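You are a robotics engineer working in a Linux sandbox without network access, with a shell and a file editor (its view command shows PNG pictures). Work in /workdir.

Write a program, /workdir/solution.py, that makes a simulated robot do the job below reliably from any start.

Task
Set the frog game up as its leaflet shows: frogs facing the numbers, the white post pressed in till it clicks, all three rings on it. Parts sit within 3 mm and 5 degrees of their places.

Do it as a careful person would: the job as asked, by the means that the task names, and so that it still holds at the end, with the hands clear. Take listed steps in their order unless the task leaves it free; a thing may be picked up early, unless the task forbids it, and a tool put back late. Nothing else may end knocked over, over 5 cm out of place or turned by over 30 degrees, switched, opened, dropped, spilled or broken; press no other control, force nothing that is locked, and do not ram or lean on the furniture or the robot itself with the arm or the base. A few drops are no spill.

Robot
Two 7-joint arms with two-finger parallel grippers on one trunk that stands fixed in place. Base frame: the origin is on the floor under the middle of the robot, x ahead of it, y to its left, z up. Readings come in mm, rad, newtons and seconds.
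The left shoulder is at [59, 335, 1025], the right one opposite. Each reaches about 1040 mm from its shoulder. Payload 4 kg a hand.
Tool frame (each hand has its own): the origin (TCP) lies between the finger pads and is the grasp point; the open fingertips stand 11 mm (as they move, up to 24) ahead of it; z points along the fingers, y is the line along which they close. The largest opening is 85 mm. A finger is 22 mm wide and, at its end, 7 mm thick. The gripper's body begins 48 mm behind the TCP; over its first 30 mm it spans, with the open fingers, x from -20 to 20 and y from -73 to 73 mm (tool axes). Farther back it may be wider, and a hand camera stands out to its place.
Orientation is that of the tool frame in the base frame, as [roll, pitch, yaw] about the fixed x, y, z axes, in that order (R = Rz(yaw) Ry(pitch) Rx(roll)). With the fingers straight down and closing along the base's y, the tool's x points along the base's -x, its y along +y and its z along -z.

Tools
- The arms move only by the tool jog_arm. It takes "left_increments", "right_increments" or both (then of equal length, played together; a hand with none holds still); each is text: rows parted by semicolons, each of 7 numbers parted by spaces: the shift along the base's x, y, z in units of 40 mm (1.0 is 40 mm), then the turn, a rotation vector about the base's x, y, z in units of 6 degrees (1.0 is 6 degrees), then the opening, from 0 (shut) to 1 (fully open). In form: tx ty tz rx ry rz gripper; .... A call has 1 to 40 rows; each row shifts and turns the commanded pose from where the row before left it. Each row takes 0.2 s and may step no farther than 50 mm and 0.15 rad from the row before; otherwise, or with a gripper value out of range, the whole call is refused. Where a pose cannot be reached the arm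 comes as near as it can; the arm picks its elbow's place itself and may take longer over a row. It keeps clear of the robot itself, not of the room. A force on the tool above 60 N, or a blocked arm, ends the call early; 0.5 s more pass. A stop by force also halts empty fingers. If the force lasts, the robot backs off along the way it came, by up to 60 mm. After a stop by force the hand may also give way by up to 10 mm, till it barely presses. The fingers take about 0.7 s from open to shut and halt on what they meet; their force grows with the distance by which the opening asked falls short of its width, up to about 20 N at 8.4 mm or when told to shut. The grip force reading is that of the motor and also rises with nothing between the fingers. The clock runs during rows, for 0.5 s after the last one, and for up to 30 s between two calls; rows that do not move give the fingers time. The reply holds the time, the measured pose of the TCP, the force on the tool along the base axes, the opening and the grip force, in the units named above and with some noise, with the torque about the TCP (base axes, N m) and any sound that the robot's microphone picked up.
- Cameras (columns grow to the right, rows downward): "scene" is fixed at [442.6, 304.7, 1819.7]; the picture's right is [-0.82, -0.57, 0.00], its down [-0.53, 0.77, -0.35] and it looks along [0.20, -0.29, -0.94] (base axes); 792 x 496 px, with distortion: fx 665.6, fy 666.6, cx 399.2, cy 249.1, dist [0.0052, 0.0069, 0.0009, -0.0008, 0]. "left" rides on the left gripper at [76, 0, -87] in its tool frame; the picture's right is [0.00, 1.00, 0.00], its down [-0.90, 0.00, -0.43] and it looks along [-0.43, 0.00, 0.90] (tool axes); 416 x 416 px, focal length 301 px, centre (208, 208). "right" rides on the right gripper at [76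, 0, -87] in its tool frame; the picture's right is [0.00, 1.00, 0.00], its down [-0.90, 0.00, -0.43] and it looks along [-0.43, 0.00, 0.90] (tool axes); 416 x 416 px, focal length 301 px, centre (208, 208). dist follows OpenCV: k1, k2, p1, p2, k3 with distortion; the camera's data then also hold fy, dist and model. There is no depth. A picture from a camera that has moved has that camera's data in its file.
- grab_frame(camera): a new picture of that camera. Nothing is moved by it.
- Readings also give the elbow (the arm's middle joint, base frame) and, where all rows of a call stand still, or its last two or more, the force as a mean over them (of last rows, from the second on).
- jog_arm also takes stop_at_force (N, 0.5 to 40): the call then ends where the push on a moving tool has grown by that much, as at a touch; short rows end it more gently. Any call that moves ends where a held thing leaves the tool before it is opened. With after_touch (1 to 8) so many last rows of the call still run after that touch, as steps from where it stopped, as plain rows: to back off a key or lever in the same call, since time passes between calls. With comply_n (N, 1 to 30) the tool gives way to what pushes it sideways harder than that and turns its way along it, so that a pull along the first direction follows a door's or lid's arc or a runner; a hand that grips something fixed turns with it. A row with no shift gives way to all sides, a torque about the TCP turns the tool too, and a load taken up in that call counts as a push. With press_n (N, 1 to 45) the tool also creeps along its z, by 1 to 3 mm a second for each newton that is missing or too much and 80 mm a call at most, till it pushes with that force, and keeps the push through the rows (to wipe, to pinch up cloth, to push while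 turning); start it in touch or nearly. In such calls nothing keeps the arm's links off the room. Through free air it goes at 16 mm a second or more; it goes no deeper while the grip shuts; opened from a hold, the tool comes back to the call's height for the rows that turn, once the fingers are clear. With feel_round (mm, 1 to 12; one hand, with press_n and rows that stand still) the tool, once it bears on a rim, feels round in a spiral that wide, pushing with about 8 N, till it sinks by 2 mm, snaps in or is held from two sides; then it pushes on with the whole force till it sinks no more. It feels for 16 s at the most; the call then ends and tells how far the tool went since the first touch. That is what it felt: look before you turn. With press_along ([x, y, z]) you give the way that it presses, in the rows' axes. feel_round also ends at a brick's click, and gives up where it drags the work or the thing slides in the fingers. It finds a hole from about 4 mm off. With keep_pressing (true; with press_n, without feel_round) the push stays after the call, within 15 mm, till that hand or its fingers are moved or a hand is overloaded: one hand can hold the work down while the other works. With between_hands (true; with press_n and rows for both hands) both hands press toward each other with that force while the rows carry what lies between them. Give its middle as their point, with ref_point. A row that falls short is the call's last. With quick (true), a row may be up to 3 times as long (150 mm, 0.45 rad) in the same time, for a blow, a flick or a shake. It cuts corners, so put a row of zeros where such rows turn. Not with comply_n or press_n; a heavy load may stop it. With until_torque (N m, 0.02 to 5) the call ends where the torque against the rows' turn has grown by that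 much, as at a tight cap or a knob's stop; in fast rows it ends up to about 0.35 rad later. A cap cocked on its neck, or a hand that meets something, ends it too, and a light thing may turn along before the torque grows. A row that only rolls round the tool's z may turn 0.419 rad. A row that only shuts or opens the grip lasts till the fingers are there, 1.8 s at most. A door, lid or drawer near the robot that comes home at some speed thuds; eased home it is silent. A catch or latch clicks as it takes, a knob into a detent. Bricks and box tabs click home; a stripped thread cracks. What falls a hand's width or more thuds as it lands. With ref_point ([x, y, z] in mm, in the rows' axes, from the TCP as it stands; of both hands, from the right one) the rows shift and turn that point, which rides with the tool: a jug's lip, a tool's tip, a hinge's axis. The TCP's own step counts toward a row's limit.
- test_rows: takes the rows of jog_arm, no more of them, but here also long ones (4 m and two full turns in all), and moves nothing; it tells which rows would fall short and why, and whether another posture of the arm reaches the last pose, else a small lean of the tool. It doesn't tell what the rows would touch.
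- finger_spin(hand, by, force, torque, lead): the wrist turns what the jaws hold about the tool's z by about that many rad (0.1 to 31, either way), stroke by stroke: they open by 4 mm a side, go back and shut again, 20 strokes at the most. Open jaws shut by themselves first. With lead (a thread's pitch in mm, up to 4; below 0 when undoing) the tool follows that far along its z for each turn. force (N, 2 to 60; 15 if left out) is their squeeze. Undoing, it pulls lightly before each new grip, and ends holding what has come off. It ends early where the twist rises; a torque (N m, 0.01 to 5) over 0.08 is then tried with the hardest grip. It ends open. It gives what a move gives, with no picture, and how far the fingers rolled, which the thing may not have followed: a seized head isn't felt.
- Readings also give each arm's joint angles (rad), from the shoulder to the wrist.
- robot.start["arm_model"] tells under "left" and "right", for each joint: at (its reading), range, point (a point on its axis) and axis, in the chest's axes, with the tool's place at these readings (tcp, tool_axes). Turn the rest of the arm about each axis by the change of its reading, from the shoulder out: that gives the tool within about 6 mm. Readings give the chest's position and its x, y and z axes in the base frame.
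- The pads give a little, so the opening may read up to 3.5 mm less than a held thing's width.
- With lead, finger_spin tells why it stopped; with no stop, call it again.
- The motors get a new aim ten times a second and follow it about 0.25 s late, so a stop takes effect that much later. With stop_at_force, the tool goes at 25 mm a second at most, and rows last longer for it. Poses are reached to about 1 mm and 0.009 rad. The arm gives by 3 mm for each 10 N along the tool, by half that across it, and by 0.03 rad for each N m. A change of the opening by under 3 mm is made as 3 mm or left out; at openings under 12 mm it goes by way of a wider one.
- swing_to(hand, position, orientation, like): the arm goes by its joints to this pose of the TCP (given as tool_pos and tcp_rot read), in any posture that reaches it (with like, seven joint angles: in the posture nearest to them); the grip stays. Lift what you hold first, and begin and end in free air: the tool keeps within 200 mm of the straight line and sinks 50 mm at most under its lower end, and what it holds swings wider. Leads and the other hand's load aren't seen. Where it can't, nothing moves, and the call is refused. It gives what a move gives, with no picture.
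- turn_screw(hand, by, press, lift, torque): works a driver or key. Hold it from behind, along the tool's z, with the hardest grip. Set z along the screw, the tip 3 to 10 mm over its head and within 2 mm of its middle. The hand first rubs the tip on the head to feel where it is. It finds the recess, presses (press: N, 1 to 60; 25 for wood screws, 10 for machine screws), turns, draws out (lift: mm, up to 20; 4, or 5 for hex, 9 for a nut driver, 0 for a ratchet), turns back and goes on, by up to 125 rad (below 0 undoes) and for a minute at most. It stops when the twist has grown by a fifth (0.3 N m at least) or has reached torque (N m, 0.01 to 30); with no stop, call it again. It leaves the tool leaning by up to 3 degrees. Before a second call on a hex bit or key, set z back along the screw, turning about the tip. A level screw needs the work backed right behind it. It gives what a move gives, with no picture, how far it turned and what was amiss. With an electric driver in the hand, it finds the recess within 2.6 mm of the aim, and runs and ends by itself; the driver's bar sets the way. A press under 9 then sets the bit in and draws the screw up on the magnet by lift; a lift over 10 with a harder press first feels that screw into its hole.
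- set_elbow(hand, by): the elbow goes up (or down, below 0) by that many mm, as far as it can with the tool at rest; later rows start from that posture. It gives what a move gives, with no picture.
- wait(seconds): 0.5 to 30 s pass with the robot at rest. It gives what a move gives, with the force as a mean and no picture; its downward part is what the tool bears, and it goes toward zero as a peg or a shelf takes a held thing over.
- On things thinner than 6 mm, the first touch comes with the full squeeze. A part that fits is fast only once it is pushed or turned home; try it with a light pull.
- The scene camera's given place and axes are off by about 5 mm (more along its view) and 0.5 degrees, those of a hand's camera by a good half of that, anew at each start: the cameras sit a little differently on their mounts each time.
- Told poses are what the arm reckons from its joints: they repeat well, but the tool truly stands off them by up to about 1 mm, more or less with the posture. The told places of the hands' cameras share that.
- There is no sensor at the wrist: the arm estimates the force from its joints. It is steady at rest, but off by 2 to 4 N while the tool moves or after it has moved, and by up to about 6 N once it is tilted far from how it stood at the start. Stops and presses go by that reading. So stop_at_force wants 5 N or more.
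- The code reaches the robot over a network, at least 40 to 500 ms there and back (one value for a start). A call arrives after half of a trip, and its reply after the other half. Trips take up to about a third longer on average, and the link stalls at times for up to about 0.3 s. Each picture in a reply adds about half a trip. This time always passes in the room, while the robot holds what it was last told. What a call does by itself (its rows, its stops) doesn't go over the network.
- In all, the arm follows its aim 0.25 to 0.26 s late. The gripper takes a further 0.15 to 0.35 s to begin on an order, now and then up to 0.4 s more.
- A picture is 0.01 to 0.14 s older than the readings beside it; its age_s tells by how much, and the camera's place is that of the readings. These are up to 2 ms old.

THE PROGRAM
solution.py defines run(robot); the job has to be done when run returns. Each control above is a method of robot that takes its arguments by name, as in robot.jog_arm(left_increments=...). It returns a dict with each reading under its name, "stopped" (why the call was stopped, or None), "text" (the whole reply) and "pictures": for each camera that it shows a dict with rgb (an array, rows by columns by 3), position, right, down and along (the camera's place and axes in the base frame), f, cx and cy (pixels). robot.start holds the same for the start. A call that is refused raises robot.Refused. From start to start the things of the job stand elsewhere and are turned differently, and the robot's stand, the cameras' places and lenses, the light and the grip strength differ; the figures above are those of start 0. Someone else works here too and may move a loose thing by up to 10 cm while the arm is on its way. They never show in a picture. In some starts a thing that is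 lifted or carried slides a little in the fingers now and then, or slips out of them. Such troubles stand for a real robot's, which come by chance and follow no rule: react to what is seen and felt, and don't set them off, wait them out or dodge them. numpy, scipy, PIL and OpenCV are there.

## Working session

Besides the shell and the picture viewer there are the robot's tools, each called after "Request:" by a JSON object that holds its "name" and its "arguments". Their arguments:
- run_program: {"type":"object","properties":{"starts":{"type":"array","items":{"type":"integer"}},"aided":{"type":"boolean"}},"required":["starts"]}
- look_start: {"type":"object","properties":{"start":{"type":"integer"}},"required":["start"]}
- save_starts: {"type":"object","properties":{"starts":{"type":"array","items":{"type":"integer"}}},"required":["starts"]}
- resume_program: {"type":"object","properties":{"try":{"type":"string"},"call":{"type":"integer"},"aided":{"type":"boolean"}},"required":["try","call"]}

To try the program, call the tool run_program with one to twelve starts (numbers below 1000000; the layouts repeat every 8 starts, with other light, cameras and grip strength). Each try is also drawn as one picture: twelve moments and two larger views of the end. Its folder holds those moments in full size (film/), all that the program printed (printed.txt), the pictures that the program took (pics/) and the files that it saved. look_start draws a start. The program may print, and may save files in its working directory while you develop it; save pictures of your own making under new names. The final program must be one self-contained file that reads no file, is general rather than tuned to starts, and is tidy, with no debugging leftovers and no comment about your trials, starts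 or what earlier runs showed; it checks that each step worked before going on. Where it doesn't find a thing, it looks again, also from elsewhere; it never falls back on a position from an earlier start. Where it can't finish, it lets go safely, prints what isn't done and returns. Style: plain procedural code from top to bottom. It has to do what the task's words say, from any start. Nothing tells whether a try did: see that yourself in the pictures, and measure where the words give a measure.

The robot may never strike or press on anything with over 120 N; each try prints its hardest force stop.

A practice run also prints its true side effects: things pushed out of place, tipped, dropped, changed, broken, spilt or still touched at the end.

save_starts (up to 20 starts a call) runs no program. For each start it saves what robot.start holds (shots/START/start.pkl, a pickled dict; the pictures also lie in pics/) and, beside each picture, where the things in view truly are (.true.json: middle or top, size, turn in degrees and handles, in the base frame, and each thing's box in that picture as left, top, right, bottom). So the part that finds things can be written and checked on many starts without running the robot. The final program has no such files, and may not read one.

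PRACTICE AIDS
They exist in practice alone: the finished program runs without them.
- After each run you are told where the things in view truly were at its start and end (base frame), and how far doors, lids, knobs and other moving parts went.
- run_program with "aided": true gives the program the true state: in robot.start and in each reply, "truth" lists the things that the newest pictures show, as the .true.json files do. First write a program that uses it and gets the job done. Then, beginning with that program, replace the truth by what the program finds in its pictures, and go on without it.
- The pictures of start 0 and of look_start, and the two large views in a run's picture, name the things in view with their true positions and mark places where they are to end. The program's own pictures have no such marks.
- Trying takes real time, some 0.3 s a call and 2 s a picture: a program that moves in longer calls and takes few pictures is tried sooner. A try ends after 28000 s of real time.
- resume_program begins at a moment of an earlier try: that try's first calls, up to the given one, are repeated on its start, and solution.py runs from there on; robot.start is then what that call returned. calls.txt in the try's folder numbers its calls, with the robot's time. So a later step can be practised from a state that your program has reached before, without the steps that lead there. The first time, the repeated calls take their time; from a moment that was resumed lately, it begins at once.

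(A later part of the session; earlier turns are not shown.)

Request:
{"name": "run_program", "arguments": {"starts": [16,17,18,19,20,21,22,23,24,25,26,27]}}

```text
start 16: the program ran to its end; ended at 1009 s after 424 calls; force stops 0; side effects: none; picture: runs/019_start16/film.png
truly, at the start (base frame, mm): frog game box middle [739.0, -10.0, 786.0], turned -85.0 degrees; red back board middle [719.0, -281.0, 804.0], turned -86.0 degrees; blue side board middle [666.0, -265.0, 791.0], turned -86.0 degrees; brass bridge middle [539.0, -161.0, 761.0], turned -116.0 degrees; blue side board middle [614.0, -269.0, 791.0], turned -86.0 degrees; brass bridge middle [673.0, -435.0, 761.0], turned -55.0 degrees; big brass frog middle [755.0, 268.0, 772.0], turned -59.0 degrees; small brass frog middle [746.0, 349.0, 763.0], turned -65.0 degrees; small brass frog middle [744.0, 158.0, 763.0], turned -100.0 degrees; paddle spinner middle [553.0, 141.0, 755.0], turned -110.0 degrees; throwing ring middle [686.0, 356.0, 744.0], turned -78.0 degrees; throwing ring middle [659.0, 258.0, 744.0], turned -94.0 degrees; throwing ring middle [589.0, 54.0, 744.0], turned -71.0 degrees; white ring post middle [633.0, -367.0, 775.0], turned -86.0 degrees
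truly, at the end (base frame, mm): frog game box middle [694.0, -23.0, 786.0], turned -112.0 degrees; red back board middle [778.0, -57.0, 852.0], turned -112.0 degrees; blue side board middle [746.0, 64.0, 839.0], turned -22.0 degrees; brass bridge middle [697.0, 41.0, 816.0], turned -112.0 degrees; blue side board middle [671.0, -122.0, 839.0], turned -22.0 degrees; brass bridge middle [652.0, -72.0, 816.0], turned 68.0 degrees; big brass frog middle [736.0, -40.0, 836.0], turned -112.0 degrees; small brass frog middle [762.0, 12.0, 827.0], turned -111.0 degrees; small brass frog middle [719.0, -96.0, 827.0], turned -112.0 degrees; paddle spinner middle [674.0, -16.0, 824.0], turned -112.0 degrees; throwing ring middle [588.0, -81.0, 808.0], turned -72.0 degrees; throwing ring middle [589.0, -81.0, 817.0], turned -105.0 degrees; throwing ring middle [589.0, -80.0, 826.0], turned -72.0 degrees; white ring post middle [588.0, -80.0, 822.0], turned -90.0 degrees; brass roof knob middle [640.0, -540.0, 752.0], turned -90.0 degrees; board holder middle [667.0, -285.0, 750.0], turned -86.0 degrees
Trouble: the ring 2 slipped out of the fingers. #327
The frog game is set up. #424

start 17: the program ran to its end; ended at 957 s after 380 calls; force stops 0; side effects: rana post is still touched; picture: runs/019_start17/film.png
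truly, at the start (base frame, mm): frog game box middle [719.0, -15.0, 786.0], turned -69.0 degrees; red back board middle [745.0, -269.0, 804.0], turned -69.0 degrees; blue side board middle [690.0, -269.0, 791.0], turned -69.0 degrees; brass bridge middle [547.0, -154.0, 761.0], turned -99.0 degrees; blue side board middle [641.0, -288.0, 791.0], turned -69.0 degrees; brass bridge middle [545.0, -353.0, 761.0], turned -74.0 degrees; big brass frog middle [782.0, 205.0, 772.0], turned -90.0 degrees; small brass frog middle [764.0, 274.0, 763.0], turned -80.0 degrees; small brass frog middle [711.0, 158.0, 763.0], turned -99.0 degrees; paddle spinner middle [632.0, 358.0, 755.0], turned -100.0 degrees; throwing ring middle [710.0, 297.0, 744.0], turned -72.0 degrees; throwing ring middle [638.0, 274.0, 744.0], turned -128.0 degrees; throwing ring middle [563.0, 193.0, 744.0], turned -76.0 degrees; white ring post middle [688.0, -377.0, 775.0], turned -69.0 degrees
truly, at the end (base frame, mm): frog game box middle [676.0, -28.0, 786.0], turned -77.0 degrees; red back board middle [765.0, -8.0, 852.0], turned -77.0 degrees; blue side board middle [669.0, 73.0, 839.0], turned 13.0 degrees; brass bridge middle [642.0, 27.0, 816.0], turned -77.0 degrees; blue side board middle [714.0, -122.0, 839.0], turned 13.0 degrees; brass bridge middle [669.0, -92.0, 816.0], turned -77.0 degrees; big brass frog middle [721.0, -18.0, 836.0], turned -77.0 degrees; small brass frog middle [738.0, -73.0, 827.0], turned -77.0 degrees; small brass frog middle [711.0, 40.0, 827.0], turned -77.0 degrees; paddle spinner middle [655.0, -33.0, 824.0], turned -77.0 degrees; throwing ring middle [710.0, 297.0, 744.0], turned -72.0 degrees; throwing ring middle [638.0, 274.0, 744.0], turned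 -128.0 degrees; throwing ring middle [563.0, 193.0, 744.0], turned -76.0 degrees; white ring post middle [521.0, -399.0, 977.0], turned -100.0 degrees; brass roof knob middle [640.0, -540.0, 752.0], turned -90.0 degrees; board holder middle [697.0, -288.0, 750.0], turned -69.0 degrees
Trouble: the spinner has left its seat. #151
Trouble: the spinner is not where it was. #170
Trouble: the post did not go into its seat. #371
Trouble: the right hand did not get through (None). #379
Not set up: post, ring, ring, ring, the post's click #380

start 18: the program ran to its end; ended at 600 s after 158 calls; force stops 0; side effects: none; picture: runs/019_start18/film.png
truly, at the start (base frame, mm): frog game box middle [739.0, -4.0, 786.0], turned -83.0 degrees; red back board middle [763.0, -293.0, 804.0], turned -90.0 degrees; blue side board middle [711.0, -274.0, 791.0], turned -90.0 degrees; brass bridge middle [537.0, -134.0, 761.0], turned -73.0 degrees; blue side board middle [659.0, -274.0, 791.0], turned -90.0 degrees; brass bridge middle [584.0, -387.0, 761.0], turned -75.0 degrees; big brass frog middle [727.0, 239.0, 772.0], turned -91.0 degrees; small brass frog middle [766.0, 322.0, 763.0], turned -95.0 degrees; small brass frog middle [830.0, 187.0, 763.0], turned -65.0 degrees; paddle spinner middle [528.0, 221.0, 755.0], turned -91.0 degrees; throwing ring middle [592.0, 315.0, 744.0], turned -88.0 degrees; throwing ring middle [636.0, 267.0, 744.0], turned -82.0 degrees; throwing ring middle [603.0, 175.0, 744.0], turned -62.0 degrees; white ring post middle [671.0, -374.0, 775.0], turned -90.0 degrees; board holder middle [711.0, -294.0, 750.0], turned -90.0 degrees
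truly, at the end (base frame, mm): frog game box middle [694.0, -17.0, 786.0], turned -104.0 degrees; red back board middle [763.0, -293.0, 804.0], turned -90.0 degrees; blue side board middle [711.0, -274.0, 791.0], turned -90.0 degrees; brass bridge middle [537.0, -134.0, 761.0], turned -73.0 degrees; blue side board middle [659.0, -274.0, 791.0], turned -90.0 degrees; brass bridge middle [584.0, -387.0, 761.0], turned -75.0 degrees; big brass frog middle [727.0, 239.0, 772.0], turned -91.0 degrees; small brass frog middle [762.0, 353.0, 754.0], turned 121.0 degrees; small brass frog middle [728.0, -86.0, 827.0], turned -104.0 degrees; paddle spinner middle [528.0, 221.0, 755.0], turned -91.0 degrees; throwing ring middle [592.0, 315.0, 744.0], turned -88.0 degrees; throwing ring middle [636.0, 267.0, 744.0], turned -82.0 degrees; throwing ring middle [603.0, 175.0, 744.0], turned -62.0 degrees; white ring post middle [671.0, -374.0, 775.0], turned -90.0 degrees; brass roof knob middle [640.0, -540.0, 752.0], turned -90.0 degrees; board holder middle [711.0, -294.0, 750.0], turned -90.0 degrees
Trouble: the small frog 1 slipped out of the fingers. #87
Trouble: the small frog 1 is not where it was. #132
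Trouble: the fingers met something on their way to the small frog 1. #153
Not set up: small frog, big frog, spinner, bridge, bridge, red board, blue board, blue board, post, ring, ring, ring, the post's click #158

start 19: the program ran to its end; ended at 1099 s after 395 calls; force stops 0; side effects: none; picture: runs/019_start19/film.png
truly, at the start (base frame, mm): frog game box middle [740.0, -11.0, 786.0], turned -95.0 degrees; red back board middle [722.0, -279.0, 804.0], turned -80.0 degrees; blue side board middle [667.0, -268.0, 791.0], turned -80.0 degrees; brass bridge middle [539.0, -203.0, 761.0], turned -115.0 degrees; blue side board middle [616.0, -277.0, 791.0], turned -80.0 degrees; brass bridge middle [542.0, -357.0, 761.0], turned -96.0 degrees; big brass frog middle [720.0, 248.0, 772.0], turned -52.0 degrees; small brass frog middle [783.0, 371.0, 763.0], turned -76.0 degrees; small brass frog middle [703.0, 155.0, 763.0], turned -112.0 degrees; paddle spinner middle [550.0, 237.0, 755.0], turned -79.0 degrees; throwing ring middle [678.0, 358.0, 744.0], turned -97.0 degrees; throwing ring middle [547.0, 172.0, 744.0], turned -84.0 degrees; throwing ring middle [581.0, 88.0, 744.0], turned -52.0 degrees; white ring post middle [645.0, -374.0, 775.0], turned -80.0 degrees; board holder middle [671.0, -288.0, 750.0], turned -80.0 degrees
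truly, at the end (base frame, mm): frog game box middle [696.0, -26.0, 786.0], turned -104.0 degrees; red back board middle [784.0, -48.0, 852.0], turned -104.0 degrees; blue side board middle [736.0, 68.0, 839.0], turned -14.0 degrees; brass bridge middle [661.0, -79.0, 816.0], turned -104.0 degrees; blue side board middle [688.0, -126.0, 839.0], turned -14.0 degrees; brass bridge middle [690.0, 39.0, 816.0], turned -104.0 degrees; big brass frog middle [740.0, -37.0, 836.0], turned -103.0 degrees; small brass frog middle [731.0, -94.0, 827.0], turned -104.0 degrees; small brass frog middle [758.0, 19.0, 827.0], turned -104.0 degrees; paddle spinner middle [676.0, -21.0, 824.0], turned -104.0 degrees; throwing ring middle [600.0, -97.0, 808.0], turned -97.0 degrees; throwing ring middle [600.0, -96.0, 826.0], turned -94.0 degrees; throwing ring middle [600.0, -97.0, 817.0], turned -68.0 degrees; white ring post middle [599.0, -96.0, 822.0], turned -71.0 degrees; brass roof knob middle [640.0, -540.0, 752.0], turned -90.0 degrees; board holder middle [670.0, -288.0, 750.0], turned -80.0 degrees
The frog game is set up. #395

start 20: the program ran to its end; ended at 974 s after 399 calls; force stops 0; side effects: none; picture: runs/019_start20/film.png
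truly, at the start (base frame, mm): frog game box middle [737.0, -10.0, 786.0], turned -89.0 degrees; red back board middle [746.0, -278.0, 804.0], turned -105.0 degrees; blue side board middle [702.0, -245.0, 791.0], turned -105.0 degrees; brass bridge middle [559.0, -220.0, 761.0], turned -71.0 degrees; blue side board middle [651.0, -231.0, 791.0], turned -105.0 degrees; brass bridge middle [537.0, -330.0, 761.0], turned -111.0 degrees; big brass frog middle [720.0, 247.0, 772.0], turned -103.0 degrees; small brass frog middle [777.0, 374.0, 763.0], turned -102.0 degrees; small brass frog middle [710.0, 172.0, 763.0], turned -94.0 degrees; paddle spinner middle [602.0, 208.0, 755.0], turned -82.0 degrees; throwing ring middle [621.0, 345.0, 744.0], turned -107.0 degrees; throwing ring middle [617.0, 271.0, 744.0], turned -103.0 degrees; throwing ring middle [525.0, 80.0, 744.0], turned -96.0 degrees; white ring post middle [636.0, -330.0, 775.0], turned -105.0 degrees; board holder middle [696.0, -264.0, 750.0], turned -105.0 degrees
truly, at the end (base frame, mm): frog game box middle [693.0, -23.0, 786.0], turned -104.0 degrees; red back board middle [781.0, -45.0, 852.0], turned -104.0 degrees; blue side board middle [684.0, -124.0, 839.0], turned -14.0 degrees; brass bridge middle [658.0, -77.0, 816.0], turned -104.0 degrees; blue side board middle [733.0, 70.0, 839.0], turned -14.0 degrees; brass bridge middle [687.0, 41.0, 816.0], turned -105.0 degrees; big brass frog middle [737.0, -34.0, 836.0], turned -104.0 degrees; small brass frog middle [727.0, -92.0, 827.0], turned -104.0 degrees; small brass frog middle [755.0, 21.0, 827.0], turned -104.0 degrees; paddle spinner middle [673.0, -18.0, 824.0], turned -104.0 degrees; throwing ring middle [597.0, -94.0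, 808.0], turned -96.0 degrees; throwing ring middle [597.0, -94.0, 817.0], turned -96.0 degrees; throwing ring middle [596.0, -94.0, 826.0], turned -127.0 degrees; white ring post middle [596.0, -93.0, 822.0], turned -101.0 degrees; brass roof knob middle [640.0, -540.0, 752.0], turned -90.0 degrees; short lantern candle middle [625.0, -620.0, 771.0], turned -90.0 degrees
The frog game is set up. #399

start 21: the program ran to its end; ended at 764 s after 272 calls; force stops 0; side effects: none; picture: runs/019_start21/film.png
truly, at the start (base frame, mm): frog game box middle [745.0, -21.0, 786.0], turned -73.0 degrees; red back board middle [764.0, -278.0, 804.0], turned -67.0 degrees; blue side board middle [708.0, -280.0, 791.0], turned -67.0 degrees; brass bridge middle [569.0, -227.0, 761.0], turned -93.0 degrees; blue side board middle [660.0, -300.0, 791.0], turned -67.0 degrees; brass bridge middle [526.0, -309.0, 761.0], turned -103.0 degrees; big brass frog middle [747.0, 260.0, 772.0], turned -70.0 degrees; small brass frog middle [727.0, 367.0, 763.0], turned -78.0 degrees; small brass frog middle [738.0, 163.0, 763.0], turned -61.0 degrees; paddle spinner middle [662.0, 223.0, 755.0], turned -80.0 degrees; throwing ring middle [671.0, 386.0, 744.0], turned -74.0 degrees; throwing ring middle [646.0, 292.0, 744.0], turned -109.0 degrees; throwing ring middle [549.0, 170.0, 744.0], turned -69.0 degrees; white ring post middle [710.0, -388.0, 775.0], turned -67.0 degrees; board holder middle [716.0, -298.0, 750.0], turned -67.0 degrees
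truly, at the end (base frame, mm): frog game box middle [696.0, -37.0, 786.0], turned -83.0 degrees; red back board middle [764.0, -278.0, 804.0], turned -67.0 degrees; blue side board middle [708.0, -280.0, 791.0], turned -67.0 degrees; brass bridge middle [569.0, -227.0, 761.0], turned -93.0 degrees; blue side board middle [660.0, -300.0, 791.0], turned -67.0 degrees; brass bridge middle [526.0, -309.0, 761.0], turned -103.0 degrees; big brass frog middle [742.0, -31.0, 836.0], turned -82.0 degrees; small brass frog middle [739.0, 27.0, 827.0], turned -83.0 degrees; small brass frog middle [754.0, -88.0, 827.0], turned -83.0 degrees; paddle spinner middle [698.0, -37.0, 819.0], turned -82.0 degrees; throwing ring middle [671.0, 386.0, 744.0], turned -74.0 degrees; throwing ring middle [646.0, 292.0, 744.0], turned -109.0 degrees; throwing ring middle [549.0, 170.0, 744.0], turned -69.0 degrees; white ring post middle [710.0, -388.0, 775.0], turned -67.0 degrees; brass roof knob middle [640.0, -540.0, 752.0], turned -90.0 degrees; board holder middle [716.0, -298.0, 750.0], turned -67.0 degrees
Trouble: the spinner has left its seat. #152
Trouble: the spinner has left its seat. #195
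Trouble: the big frog has left its seat. #266
Not set up: big frog, spinner, bridge, bridge, red board, blue board, blue board, post, ring, ring, ring, the post's click #272

start 22: the program ran to its end; ended at 1088 s after 418 calls; force stops 0; side effects: none; picture: runs/019_start22/film.png
truly, at the start (base frame, mm): frog game box middle [739.0, -33.0, 786.0], turned -70.0 degrees; red back board middle [791.0, -358.0, 804.0], turned -123.0 degrees; blue side board middle [758.0, -313.0, 791.0], turned -123.0 degrees; brass bridge middle [551.0, -183.0, 761.0], turned -114.0 degrees; blue side board middle [714.0, -285.0, 791.0], turned -123.0 degrees; brass bridge middle [600.0, -260.0, 761.0], turned -123.0 degrees; big brass frog middle [741.0, 254.0, 772.0], turned -104.0 degrees; small brass frog middle [696.0, 344.0, 763.0], turned -72.0 degrees; small brass frog middle [758.0, 148.0, 763.0], turned -87.0 degrees; paddle spinner middle [615.0, 208.0, 755.0], turned -98.0 degrees; throwing ring middle [608.0, 309.0, 744.0], turned -68.0 degrees; throwing ring middle [707.0, 157.0, 744.0], turned -77.0 degrees; throwing ring middle [565.0, 91.0, 744.0], turned -114.0 degrees; white ring post middle [670.0, -376.0, 775.0], turned -123.0 degrees; board holder middle [747.0, -330.0, 750.0], turned -123.0 degrees
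truly, at the end (base frame, mm): frog game box middle [693.0, -31.0, 786.0], turned -97.0 degrees; red back board middle [784.0, -43.0, 852.0], turned -97.0 degrees; blue side board middle [697.0, -132.0, 839.0], turned -7.0 degrees; brass bridge middle [665.0, -88.0, 816.0], turned -97.0 degrees; blue side board middle [722.0, 66.0, 839.0], turned -7.0 degrees; brass bridge middle [681.0, 32.0, 816.0], turned -98.0 degrees; big brass frog middle [739.0, -37.0, 836.0], turned -97.0 degrees; small brass frog middle [751.0, 20.0, 827.0], turned -97.0 degrees; small brass frog middle [736.0, -95.0, 827.0], turned -97.0 degrees; paddle spinner middle [673.0, -29.0, 824.0], turned -97.0 degrees; throwing ring middle [607.0, -113.0, 817.0], turned -65.0 degrees; throwing ring middle [605.0, -113.0, 808.0], turned -72.0 degrees; throwing ring middle [606.0, -113.0, 826.0], turned -119.0 degrees; white ring post middle [605.0, -112.0, 822.0], turned -126.0 degrees; brass roof knob middle [640.0, -540.0, 752.0], turned -90.0 degrees; short lantern candle middle [625.0, -620.0, 771.0], turned -90.0 degrees
The frog game is set up. #418

start 23: the program ran to its end; ended at 1166 s after 470 calls; force stops 0; side effects: none; picture: runs/019_start23/film.png
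truly, at the start (base frame, mm): frog game box middle [768.0, -8.0, 786.0], turned -91.0 degrees; red back board middle [768.0, -321.0, 804.0], turned -80.0 degrees; blue side board middle [713.0, -310.0, 791.0], turned -80.0 degrees; brass bridge middle [573.0, -211.0, 761.0], turned -121.0 degrees; blue side board middle [662.0, -319.0, 791.0], turned -80.0 degrees; brass bridge middle [547.0, -382.0, 761.0], turned -67.0 degrees; big brass frog middle [779.0, 273.0, 772.0], turned -78.0 degrees; small brass frog middle [716.0, 391.0, 763.0], turned -85.0 degrees; small brass frog middle [613.0, 47.0, 763.0], turned -62.0 degrees; paddle spinner middle [636.0, 202.0, 755.0], turned -70.0 degrees; throwing ring middle [652.0, 382.0, 744.0], turned -76.0 degrees; throwing ring middle [697.0, 245.0, 744.0], turned -55.0 degrees; throwing ring middle [555.0, 191.0, 744.0], turned -66.0 degrees; white ring post middle [691.0, -416.0, 775.0], turned -80.0 degrees
truly, at the end (base frame, mm): frog game box middle [732.0, -37.0, 786.0], turned -112.0 degrees; red back board middle [817.0, -70.0, 852.0], turned -112.0 degrees; blue side board middle [785.0, 50.0, 839.0], turned -22.0 degrees; brass bridge middle [736.0, 28.0, 816.0], turned -112.0 degrees; blue side board middle [710.0, -135.0, 839.0], turned -22.0 degrees; brass bridge middle [691.0, -85.0, 816.0], turned 68.0 degrees; big brass frog middle [775.0, -54.0, 836.0], turned -112.0 degrees; small brass frog middle [800.0, -2.0, 827.0], turned -112.0 degrees; small brass frog middle [758.0, -109.0, 827.0], turned -112.0 degrees; paddle spinner middle [713.0, -29.0, 824.0], turned -113.0 degrees; throwing ring middle [627.0, -93.0, 817.0], turned -87.0 degrees; throwing ring middle [627.0, -92.0, 808.0],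 turned -51.0 degrees; throwing ring middle [627.0, -93.0, 826.0], turned -59.0 degrees; white ring post middle [627.0, -93.0, 822.0], turned -76.0 degrees; brass roof knob middle [640.0, -540.0, 752.0], turned -90.0 degrees; board holder middle [718.0, -329.0, 750.0], turned -81.0 degrees
Trouble: the bridge 1 slipped out of the fingers. #186
Trouble: the ring 3 slipped out of the fingers. #399
The frog game is set up. #470

start 24: the program ran to its end; ended at 1015 s after 402 calls; force stops 0; side effects: none; picture: runs/019_start24/film.png
truly, at the start (base frame, mm): frog game box middle [739.0, -10.0, 786.0], turned -85.0 degrees; red back board middle [719.0, -281.0, 804.0], turned -86.0 degrees; blue side board middle [666.0, -265.0, 791.0], turned -86.0 degrees; brass bridge middle [539.0, -161.0, 761.0], turned -116.0 degrees; blue side board middle [614.0, -269.0, 791.0], turned -86.0 degrees; brass bridge middle [673.0, -435.0, 761.0], turned -55.0 degrees; big brass frog middle [755.0, 268.0, 772.0], turned -59.0 degrees; small brass frog middle [746.0, 349.0, 763.0], turned -65.0 degrees; small brass frog middle [744.0, 158.0, 763.0], turned -100.0 degrees; paddle spinner middle [553.0, 141.0, 755.0], turned -110.0 degrees; throwing ring middle [686.0, 356.0, 744.0], turned -78.0 degrees; throwing ring middle [659.0, 258.0, 744.0], turned -94.0 degrees; throwing ring middle [589.0, 54.0, 744.0], turned -71.0 degrees; white ring post middle [633.0, -367.0, 775.0], turned -86.0 degrees; board holder middle [667.0, -285.0, 750.0], turned -86.0 degrees
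truly, at the end (base frame, mm): frog game box middle [694.0, -23.0, 786.0], turned -112.0 degrees; red back board middle [779.0, -56.0, 852.0], turned -112.0 degrees; blue side board middle [746.0, 64.0, 839.0], turned -22.0 degrees; brass bridge middle [698.0, 42.0, 816.0], turned -112.0 degrees; blue side board middle [673.0, -122.0, 839.0], turned -22.0 degrees; brass bridge middle [653.0, -72.0, 816.0], turned 68.0 degrees; big brass frog middle [737.0, -40.0, 836.0], turned -112.0 degrees; small brass frog middle [762.0, 13.0, 827.0], turned -112.0 degrees; small brass frog middle [720.0, -95.0, 827.0], turned -112.0 degrees; paddle spinner middle [674.0, -16.0, 824.0], turned -112.0 degrees; throwing ring middle [589.0, -80.0, 808.0], turned -88.0 degrees; throwing ring middle [589.0, -81.0, 817.0], turned -103.0 degrees; throwing ring middle [589.0, -81.0, 826.0], turned -71.0 degrees; white ring post middle [589.0, -80.0, 822.0], turned -81.0 degrees; brass roof knob middle [640.0, -540.0, 752.0], turned -90.0 degrees; board holder middle [667.0, -285.0, 750.0], turned -86.0 degrees
The frog game is set up. #402

start 25: the program ran to its end; ended at 1102 s after 440 calls; force stops 0; side effects: none; picture: runs/019_start25/film.png
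truly, at the start (base frame, mm): frog game box middle [719.0, -15.0, 786.0], turned -69.0 degrees; red back board middle [745.0, -269.0, 804.0], turned -69.0 degrees; blue side board middle [690.0, -269.0, 791.0], turned -69.0 degrees; brass bridge middle [547.0, -154.0, 761.0], turned -99.0 degrees; blue side board middle [641.0, -288.0, 791.0], turned -69.0 degrees; brass bridge middle [545.0, -353.0, 761.0], turned -74.0 degrees; big brass frog middle [782.0, 205.0, 772.0], turned -90.0 degrees; small brass frog middle [764.0, 274.0, 763.0], turned -80.0 degrees; small brass frog middle [711.0, 158.0, 763.0], turned -99.0 degrees; paddle spinner middle [632.0, 358.0, 755.0], turned -100.0 degrees; throwing ring middle [710.0, 297.0, 744.0], turned -72.0 degrees; throwing ring middle [638.0, 274.0, 744.0], turned -128.0 degrees; throwing ring middle [563.0, 193.0, 744.0], turned -76.0 degrees; white ring post middle [688.0, -377.0, 775.0], turned -69.0 degrees; board holder middle [697.0, -288.0, 750.0], turned -69.0 degrees
truly, at the end (base frame, mm): frog game box middle [675.0, -31.0, 786.0], turned -78.0 degrees; red back board middle [764.0, -13.0, 852.0], turned -78.0 degrees; blue side board middle [670.0, 70.0, 839.0], turned 12.0 degrees; brass bridge middle [642.0, 24.0, 816.0], turned -78.0 degrees; blue side board middle [711.0, -125.0, 839.0], turned 12.0 degrees; brass bridge middle [667.0, -95.0, 816.0], turned -78.0 degrees; big brass frog middle [719.0, -22.0, 836.0], turned -78.0 degrees; small brass frog middle [736.0, -78.0, 827.0], turned -78.0 degrees; small brass frog middle [712.0, 36.0, 827.0], turned -78.0 degrees; paddle spinner middle [654.0, -35.0, 824.0], turned -79.0 degrees; throwing ring middle [618.0, -137.0, 808.0], turned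 -69.0 degrees; throwing ring middle [618.0, -138.0, 817.0], turned -132.0 degrees; throwing ring middle [619.0, -137.0, 826.0], turned -115.0 degrees; white ring post middle [618.0, -137.0, 822.0], turned -100.0 degrees; brass roof knob middle [640.0, -540.0, 752.0], turned -90.0 degrees; board holder middle [697.0, -288.0, 750.0], turned -69.0 degrees
Trouble: the post did not go into its seat. #309
Trouble: the post slipped out of the fingers. #313
The frog game is set up. #440

start 26: the program ran to its end; ended at 1152 s after 462 calls; force stops 0; side effects: none; picture: runs/019_start26/film.png
truly, at the start (base frame, mm): frog game box middle [739.0, -4.0, 786.0], turned -83.0 degrees; red back board middle [763.0, -293.0, 804.0], turned -90.0 degrees; blue side board middle [711.0, -274.0, 791.0], turned -90.0 degrees; brass bridge middle [537.0, -134.0, 761.0], turned -73.0 degrees; blue side board middle [659.0, -274.0, 791.0], turned -90.0 degrees; brass bridge middle [584.0, -387.0, 761.0], turned -75.0 degrees; big brass frog middle [727.0, 239.0, 772.0], turned -91.0 degrees; small brass frog middle [766.0, 322.0, 763.0], turned -95.0 degrees; small brass frog middle [830.0, 187.0, 763.0], turned -65.0 degrees; paddle spinner middle [528.0, 221.0, 755.0], turned -91.0 degrees; throwing ring middle [592.0, 315.0, 744.0], turned -88.0 degrees; throwing ring middle [636.0, 267.0, 744.0], turned -82.0 degrees; throwing ring middle [603.0, 175.0, 744.0], turned -62.0 degrees; white ring post middle [671.0, -374.0, 775.0], turned -90.0 degrees; board holder middle [711.0, -294.0, 750.0], turned -90.0 degrees
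truly, at the end (base frame, mm): frog game box middle [696.0, -16.0, 786.0], turned -110.0 degrees; red back board middle [781.0, -47.0, 852.0], turned -110.0 degrees; blue side board middle [676.0, -116.0, 839.0], turned -20.0 degrees; brass bridge middle [697.0, 49.0, 816.0], turned -110.0 degrees; blue side board middle [745.0, 72.0, 839.0], turned -20.0 degrees; brass bridge middle [655.0, -66.0, 816.0], turned -110.0 degrees; big brass frog middle [738.0, -32.0, 836.0], turned -110.0 degrees; small brass frog middle [723.0, -88.0, 827.0], turned -109.0 degrees; small brass frog middle [763.0, 21.0, 827.0], turned -110.0 degrees; paddle spinner middle [676.0, -10.0, 824.0], turned -109.0 degrees; throwing ring middle [592.0, -78.0, 826.0], turned -98.0 degrees; throwing ring middle [593.0, -77.0, 808.0], turned -99.0 degrees; throwing ring middle [592.0, -78.0, 817.0], turned -58.0 degrees; white ring post middle [592.0, -76.0, 822.0], turned -87.0 degrees; brass roof knob middle [640.0, -540.0, 752.0], turned -90.0 degrees; board holder middle [711.0, -294.0, 750.0], turned -90.0 degrees
Trouble: the bridge 1 slipped out of the fingers. #214
The frog game is set up. #462

start 27: the program ran to its end; ended at 1074 s after 428 calls; force stops 0; side effects: none; picture: runs/019_start27/film.png
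truly, at the start (base frame, mm): frog game box middle [740.0, -11.0, 786.0], turned -95.0 degrees; red back board middle [722.0, -279.0, 804.0], turned -80.0 degrees; blue side board middle [667.0, -268.0, 791.0], turned -80.0 degrees; brass bridge middle [539.0, -203.0, 761.0], turned -115.0 degrees; blue side board middle [616.0, -277.0, 791.0], turned -80.0 degrees; brass bridge middle [542.0, -357.0, 761.0], turned -96.0 degrees; big brass frog middle [720.0, 248.0, 772.0], turned -52.0 degrees; small brass frog middle [783.0, 371.0, 763.0], turned -76.0 degrees; small brass frog middle [703.0, 155.0, 763.0], turned -112.0 degrees; paddle spinner middle [550.0, 237.0, 755.0], turned -79.0 degrees; throwing ring middle [678.0, 358.0, 744.0], turned -97.0 degrees; throwing ring middle [547.0, 172.0, 744.0], turned -84.0 degrees; throwing ring middle [581.0, 88.0, 744.0], turned -52.0 degrees; white ring post middle [645.0, -374.0, 775.0], turned -80.0 degrees; board holder middle [671.0, -288.0, 750.0], turned -80.0 degrees
truly, at the end (base frame, mm): frog game box middle [695.0, -25.0, 786.0], turned -110.0 degrees; red back board middle [780.0, -56.0, 852.0], turned -110.0 degrees; blue side board middle [744.0, 64.0, 839.0], turned -20.0 degrees; brass bridge middle [655.0, -75.0, 816.0], turned -110.0 degrees; blue side board middle [676.0, -125.0, 839.0], turned -20.0 degrees; brass bridge middle [696.0, 39.0, 816.0], turned -110.0 degrees; big brass frog middle [738.0, -41.0, 836.0], turned -110.0 degrees; small brass frog middle [722.0, -97.0, 827.0], turned -110.0 degrees; small brass frog middle [762.0, 12.0, 827.0], turned -110.0 degrees; paddle spinner middle [675.0, -18.0, 824.0], turned -109.0 degrees; throwing ring middle [592.0, -87.0, 808.0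], turned -121.0 degrees; throwing ring middle [592.0, -87.0, 826.0], turned -81.0 degrees; throwing ring middle [591.0, -87.0, 817.0], turned -54.0 degrees; white ring post middle [591.0, -85.0, 822.0], turned -83.0 degrees; brass roof knob middle [640.0, -540.0, 752.0], turned -90.0 degrees; board holder middle [669.0, -288.0, 750.0], turned -80.0 degrees
Trouble: the ring 3 slipped out of the fingers. #333
The frog game is set up. #428
```

```bash
cd /workdir && for s in 16 18 23 26 27 25; do echo "=== $s"; grep -n -B4 -A3 "slipped" runs/019_start$s/log.txt | cut -c1-260; done
```

```text
=== 16
140-    #319 jog_a [('press', 22)] [-2.9, -3.5, 19.7] 0.0 heard: snap
141-== ring 2 left cost 0.1  t 744.3 call 320
142-  #322 fit ring 2 0.81 [0.12 -0.67 -0.09 0.00 0.00 0.42]
143-    #327 jog_a [] [-1.0, -0.3, -1.7] 0.0 stopped in row 5 (left hand): the held thing left the tool
144:Trouble: the ring 2 slipped out of the fingers.
145-  #345 fit box 0.80 [0.03 -0.14 0.25 -0.01 -0.01 0.01]
146-  #345 fit small frog 1 0.55 [1.55 -0.57 2.43 4.50 -3.32 1.71]
147-  #345 fit post 0.77 [0.55 0.10 -0.53 0.15 -0.18 0.15]
=== 18
40-  #79 fit box 0.81 [0.18 -0.02 -0.08 0.02 0.02 -0.09]
41-== small frog 1 left cost 0.3  t 346.3 call 79
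42-  #81 fit small frog 1 0.72 [-0.44 -0.28 -0.24 -0.00 0.01 1.80]
43-    #87 jog_a [] [-1.2, -1.0, 1.5] 0.0 stopped in row 7 (left hand): the held thing left the tool
44:Trouble: the small frog 1 slipped out of the fingers.
45-  #103 fit box 0.81 [0.52 -0.27 0.02 0.01 0.02 -0.03]
46-  #103 fit small frog 2 0.64 [0.93 -0.56 -0.02 -0.00 -0.00 -2.07]
47-  #103 fit big frog 0.73 [-0.10 -0.05 -0.00 0.00 0.00 -0.09]
=== 23
73-  #177 fit bridge 2 0.67 [0.66 -0.58 2.15 1.09 -0.59 -0.10]
74-== bridge 1 right cost 1.3  t 456.9 call 178
75-  #180 fit bridge 1 0.73 [0.11 -0.64 0.21 -0.00 -0.00 -0.23]
76-    #186 jog_a [] [-0.5, 0.5, -0.8] 0.0 stopped in row 7 (right hand): the held thing left the tool
77:Trouble: the bridge 1 slipped out of the fingers.
78-  #202 fit box 0.80 [0.02 0.18 0.17 0.01 -0.01 0.02]
79-  #202 fit red board 0.78 [0.54 0.01 0.02 -0.00 -0.00 0.02]
80-  #202 fit ring 1 0.81 [-0.13 0.17 -0.08 -0.00 0.00 0.72]
--
175-  #390 fit ring 2 0.71 [-0.10 -0.06 -5.96 -0.10 -0.90 0.25]
176-== ring 3 left cost 0.1  t 957.5 call 391
177-  #393 fit ring 3 0.86 [0.42 -0.31 -0.13 0.00 0.00 1.59]
178-    #399 jog_a [] [1.7, 2.9, 2.4] 0.0 stopped in row 6 (left hand): the held thing left the tool
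179:Trouble: the ring 3 slipped out of the fingers.
180-  #415 fit box 0.84 [0.37 0.23 0.11 0.00 0.00 -0.00]
181-  #415 fit red board 0.86 [0.52 -0.20 2.38 -0.14 0.43 1.72]
182-  #415 fit bridge 1 0.70 [-0.53 0.11 -0.71 0.51 0.48 -0.12]
=== 26
102-    #206 swing [('hand', 'left')] [-0.2, 1.1, -2.7] 85.1 
103-== bridge 1 right cost 1.2  t 559.6 call 206
104-  #208 fit bridge 1 0.80 [0.32 -0.35 0.00 -0.00 -0.00 -0.22]
105-    #214 jog_a [] [-0.7, 0.8, 0.4] 0.0 stopped in row 11 (right hand): the held thing left the tool
106:Trouble: the bridge 1 slipped out of the fingers.
107-  #230 fit box 0.78 [-0.34 0.19 0.02 -0.05 -0.02 -0.00]
108-  #230 fit blue board 1 0.72 [-0.87 -1.08 0.04 -0.00 0.00 0.03]
109-  #230 fit post 0.55 [-1.02 0.46 0.05 -0.00 0.00 0.08]
=== 27
146-    #323 jog_a [('press', 33)] [-4.0, -3.1, 32.5] 0.0 
147-== ring 3 left cost 0.1  t 794.7 call 324
148-  #326 fit ring 3 0.68 [-0.07 -0.59 0.02 0.00 0.00 1.26]
149-    #333 jog_a [] [0.3, 0.4, -2.5] 0.0 stopped in row 8 (left hand): the held thing left the tool
150:Trouble: the ring 3 slipped out of the fingers.
151-  #349 fit box 0.80 [-0.33 -0.05 -0.08 0.01 0.01 0.05]
152-  #349 fit ring 1 0.75 [0.51 0.36 -0.04 -0.00 0.00 1.61]
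153-  #349 fit blue board 2 0.76 [0.05 -0.39 -0.02 -0.08 0.19 0.07]
=== 25
135-  #309 fit post 0.23 [0.09 -0.01 0.06 -0.00 -0.06 -0.00]; box 0.83 [-0.22 -0.09 0.03 0.05 -0.01 -0.01]
136-  #309 fit post 0.31 [3.46 -0.02 2.62 -0.01 -3.26 0.00]; box 0.81 [-0.22 -0.08 0.03 0.02 -0.00 -0.00]
137-Trouble: the post did not go into its seat.
138-    #313 jog_a [] [0.8, 0.7, 0.3] 0.0 heard: thud | stopped in row 18 (right hand): the held thing left the tool
139:Trouble: the post slipped out of the fingers.
140-  #329 fit box 0.79 [0.62 -0.21 0.11 -0.04 0.02 -0.04]
141-  #329 fit red board 0.74 [1.11 0.01 -0.03 -0.01 -0.48 0.13]
142-  #329 fit big frog 0.58 [0.73 0.26 -5.22 -0.02 0.36 -0.48]
```

```bash
cd /workdir && for s in 16 18 23 26 27 25; do echo "=== $s"; grep -E "^survey|slipped" runs/019_start$s/log.txt | cut -c1-520; done; sed -n 120,140p runs/019_start25/log.txt | cut -c1-220; echo; grep -A14 "== post" runs/019_start17/log.txt | cut -c1-220;  tail -12 runs/019_start17/log.txt | cut -c1-220
```

```text
=== 16
survey #34 box 740 -8 804 5; red board 719 -280 745 4; holder 667 -284 740 4; blue board 1 666 -264 745 4; blue board 2 614 -267 745 4; post 633 -366 747 13; small frog 1 746 160 741 -10; big frog 757 270 740 31; ring 1 589 56 740 -5; bridge 1 539 -159 740 154; bridge 2 673 -434 740 35; small frog 2 747 351 740 26; ring 2 659 259 740 -2; spinner 554 142 755 160; ring 3 687 357 740 1 MISSING []
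Trouble: the ring 2 slipped out of the fingers.
survey #345 box 695 -23 804 -22; holder 667 -284 740 4; ring 1 589 55 740 -5; ring 3 687 357 740 5; ring 2 660 259 740 0 MISSING []
=== 18
survey #64 box 740 -4 804 7; red board 763 -294 745 0; holder 716 -296 740 4; blue board 1 711 -274 745 0; post 671 -374 747 -2; big frog 728 239 740 -1; ring 1 603 175 739 0; bridge 1 584 -387 740 15; ring 2 592 315 740 -3; small frog 1 766 323 740 -5; bridge 2 537 -135 740 17; ring 3 635 267 740 -6; small frog 2 831 188 740 26; spinner 528 221 754 -1; blue board 2 659 -278 745 -167 MISSING []
Trouble: the small frog 1 slipped out of the fingers.
survey #103 box 695 -17 804 -14; red board 763 -293 745 0; holder 716 -296 740 4; blue board 1 711 -273 745 0; post 671 -373 747 -0; big frog 727 239 740 -1; ring 1 603 176 739 -2; bridge 1 584 -386 740 15; ring 2 592 315 740 1; bridge 2 537 -134 740 17; ring 3 635 267 739 -8; small frog 2 831 188 740 26; spinner 528 221 754 -1; blue board 2 659 -271 745 -165; small frog 1 638 -536 740 -65 MISSING []
survey #149 box 695 -17 804 -14; red board 763 -293 745 0; holder 716 -296 740 4; blue board 1 711 -274 745 0; post 671 -374 747 -0; big frog 727 239 740 -1; ring 1 603 175 739 -3; bridge 1 584 -387 740 15; ring 2 592 315 740 -0; bridge 2 538 -134 740 17; ring 3 635 267 739 -3; spinner 528 221 754 -1; blue board 2 659 -271 745 -165; small frog 1 765 346 740 -169 MISSING []
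=== 23
survey #33 box 770 -8 804 -1; red board 768 -321 745 10; holder 717 -330 740 10; blue board 1 714 -310 745 10; blue board 2 663 -319 745 10; post 692 -415 747 9; bridge 1 547 -382 740 23; small frog 1 614 47 740 29; big frog 781 273 740 12; ring 1 556 191 740 0; bridge 2 574 -211 740 149; ring 2 697 245 740 -2; ring 3 652 382 740 1; small frog 2 717 390 740 5; spinner 637 202 755 19 MISSING []
Trouble: the bridge 1 slipped out of the fingers.
survey #202 box 734 -37 804 -22; red board 769 -320 745 10; holder 717 -330 740 10; blue board 1 714 -310 745 10; blue board 2 663 -319 745 10; post 692 -415 747 6; ring 1 556 191 740 3; ring 2 697 245 740 1; ring 3 652 382 740 -4; bridge 1 562 -366 740 35 MISSING []
Trouble: the ring 3 slipped out of the fingers.
survey #415 box 734 -37 804 -22; holder 717 -330 740 10; ring 1 556 191 740 2; ring 3 652 352 740 1 MISSING []
=== 26
survey #58 box 740 -4 804 7; red board 763 -294 745 0; holder 712 -294 740 0; blue board 1 711 -274 745 0; post 671 -374 747 1; bridge 1 584 -388 740 15; bridge 2 537 -135 740 17; ring 1 604 175 740 2; ring 2 593 314 740 3; big frog 728 239 740 -2; ring 3 636 267 740 -3; spinner 529 220 755 -1; small frog 1 767 322 740 -5; small frog 2 832 187 740 25 MISSING ['blue board 2']
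Trouble: the bridge 1 slipped out of the fingers.
survey #242 box 697 -17 804 -20; red board 763 -294 745 0; holder 712 -294 740 0; blue board 1 711 -274 745 0; post 672 -374 747 -3; ring 1 604 174 739 2; ring 2 593 314 740 -0; ring 3 636 266 740 -0; bridge 1 603 -228 740 159; blue board 2 659 -274 745 0 MISSING []
=== 27
survey #34 box 741 -11 804 -5; red board 722 -279 745 10; holder 670 -288 740 10; blue board 1 667 -268 745 10; blue board 2 616 -277 745 10; post 645 -374 747 10; ring 1 548 172 740 -0; bridge 1 542 -357 740 174; ring 2 581 87 740 1; bridge 2 539 -202 740 155; ring 3 678 357 740 1; big frog 721 249 740 39; small frog 1 783 370 740 14; spinner 549 237 755 11; small frog 2 704 154 740 -23 MISSING []
Trouble: the ring 3 slipped out of the fingers.
survey #349 box 695 -25 804 -20; holder 670 -288 740 10; ring 1 547 172 740 3; ring 2 581 87 740 2; ring 3 663 283 740 0 MISSING []
=== 25
survey #34 box 720 -15 804 21; red board 745 -270 745 21; holder 696 -289 740 21; blue board 1 689 -270 745 21; blue board 2 641 -288 745 21; post 687 -378 747 30; bridge 1 545 -353 740 16; ring 1 563 192 740 1; bridge 2 547 -155 740 171; big frog 784 204 740 -1; ring 2 638 274 740 -0; spinner 632 357 755 170; ring 3 710 296 740 -0; small frog 1 712 157 740 -10; small frog 2 765 273 740 9 MISSING []
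Trouble: the post slipped out of the fingers.
survey #329 box 676 -32 804 12; holder 696 -289 740 21; ring 1 563 193 740 4; ring 2 638 274 740 -4; ring 3 710 297 740 3; post 522 -401 740 9 MISSING []
    #280 off seat [-0.70 -0.42 4.67 -0.34 0.34 -0.29] [-1.0, -1.0, 0.9]
    #281 jog_a [('press', 12)] [-4.0, -3.3, 10.6] 8.0 
    #281 off seat [-0.56 -1.02 -0.01 -0.57 0.34 -0.29] [-4.0, -3.3, 10.6]
  #283 fit blue board 2 0.71 [0.10 0.78 0.14 0.68 -0.08 -0.01]; box 0.79 [0.06 -0.08 0.41 -0.00 -0.01 0.00]
  #283 fit blue board 2 0.71 [0.10 0.78 0.14 0.68 -0.08 -0.01]; box 0.79 [0.04 -0.08 0.40 0.01 -0.00 0.01]
  #287 fit blue board 2 0.73 [0.41 -0.42 0.26 -0.05 -0.04 -0.10]
== post right cost 0.1  t 722.0 call 288
  #290 fit post 0.57 [0.20 -0.60 -0.02 -0.00 0.00 0.75]
  #299 fit post 0.68 [-1.21 -0.18 0.99 -0.01 0.40 -0.01]; box 0.83 [-0.21 0.02 -0.11 0.04 0.03 -0.07]
  #299 fit post 0.61 [-0.52 -0.10 1.35 -0.03 1.64 -0.02]; box 0.83 [-0.21 0.01 -0.13 0.04 0.03 -0.08]
  #303 fit post 0.70 [0.16 -0.08 -0.07 -0.05 0.03 -0.00]; box 0.82 [0.06 0.11 0.00 0.04 0.01 0.02]
  #303 fit post 0.59 [0.13 -0.05 1.33 -0.01 1.27 -0.01]; box 0.80 [0.07 0.12 -0.02 0.03 0.02 0.02]
    #306 off seat [0.03 0.53 4.49 0.10 -0.11 0.31] [-0.1, 0.7, 2.4]
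    #307 jog_a [('press', 12)] [-2.2, -0.1, 11.9] 10.0 
    #307 off seat [0.70 0.16 1.41 0.05 -0.39 0.29] [-2.2, -0.1, 11.9]
  #309 fit post 0.23 [0.09 -0.01 0.06 -0.00 -0.06 -0.00]; box 0.83 [-0.22 -0.09 0.03 0.05 -0.01 -0.01]
  #309 fit post 0.31 [3.46 -0.02 2.62 -0.01 -3.26 0.00]; box 0.81 [-0.22 -0.08 0.03 0.02 -0.00 -0.00]
Trouble: the post did not go into its seat.
    #313 jog_a [] [0.8, 0.7, 0.3] 0.0 heard: thud | stopped in row 18 (right hand): the held thing left the tool
Trouble: the post slipped out of the fingers.
  #329 fit box 0.79 [0.62 -0.21 0.11 -0.04 0.02 -0.04]

== post right cost 0.1  t 874.9 call 350
  #352 fit post 0.58 [0.46 0.12 -0.01 0.00 0.00 -0.49]
  #359 odd posture left [-31.  78. -65.  91. -16.  28. 130.] [516.  66.  88.] 251
  #361 fit post 0.69 [-1.32 -0.04 0.66 -0.02 0.32 -0.00]; box 0.86 [-0.05 -1.11 0.03 -0.08 0.04 -0.23]
  #361 fit post 0.69 [0.61 -0.03 -0.21 -0.01 0.29 -0.00]; box 0.86 [-0.05 -1.11 0.03 -0.08 0.04 -0.23]
  #365 fit post 0.64 [0.07 -0.05 -0.08 -0.05 -0.06 -0.00]; box 0.85 [-0.16 0.07 0.14 0.00 0.01 -0.00]
  #365 fit post 0.64 [0.08 -0.06 -0.08 -0.06 -0.06 -0.00]; box 0.85 [-0.16 0.07 0.14 -0.00 0.01 -0.00]
    #368 off seat [-0.23 -0.10 4.22 0.07 0.08 -0.18] [-0.5, -1.3, -0.4]
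    #369 jog_a [('press', 12)] [-4.8, -3.3, 12.8] 9.5 
    #369 off seat [0.44 -0.44 0.62 -0.04 0.08 -0.17] [-4.8, -3.3, 12.8]
  #371 fit post 0.21 [0.25 0.03 -0.40 0.00 0.24 0.00]; box 0.85 [0.33 -0.13 0.09 0.02 0.00 -0.00]
  #371 fit post 0.29 [-3.43 -0.37 1.14 -0.04 5.65 -0.12]; box 0.82 [0.33 -0.12 0.08 -0.01 0.01 0.01]
Trouble: the post did not go into its seat.
Trouble: the right hand did not get through (None).
Not set up: post, ring, ring, ring, the post's click
  #361 fit post 0.69 [-1.32 -0.04 0.66 -0.02 0.32 -0.00]; box 0.86 [-0.05 -1.11 0.03 -0.08 0.04 -0.23]
  #361 fit post 0.69 [0.61 -0.03 -0.21 -0.01 0.29 -0.00]; box 0.86 [-0.05 -1.11 0.03 -0.08 0.04 -0.23]
  #365 fit post 0.64 [0.07 -0.05 -0.08 -0.05 -0.06 -0.00]; box 0.85 [-0.16 0.07 0.14 0.00 0.01 -0.00]
  #365 fit post 0.64 [0.08 -0.06 -0.08 -0.06 -0.06 -0.00]; box 0.85 [-0.16 0.07 0.14 -0.00 0.01 -0.00]
    #368 off seat [-0.23 -0.10 4.22 0.07 0.08 -0.18] [-0.5, -1.3, -0.4]
    #369 jog_a [('press', 12)] [-4.8, -3.3, 12.8] 9.5 
    #369 off seat [0.44 -0.44 0.62 -0.04 0.08 -0.17] [-4.8, -3.3, 12.8]
  #371 fit post 0.21 [0.25 0.03 -0.40 0.00 0.24 0.00]; box 0.85 [0.33 -0.13 0.09 0.02 0.00 -0.00]
  #371 fit post 0.29 [-3.43 -0.37 1.14 -0.04 5.65 -0.12]; box 0.82 [0.33 -0.12 0.08 -0.01 0.01 0.01]
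Trouble: the post did not go into its seat.
Trouble: the right hand did not get through (None).
Not set up: post, ring, ring, ring, the post's click
```

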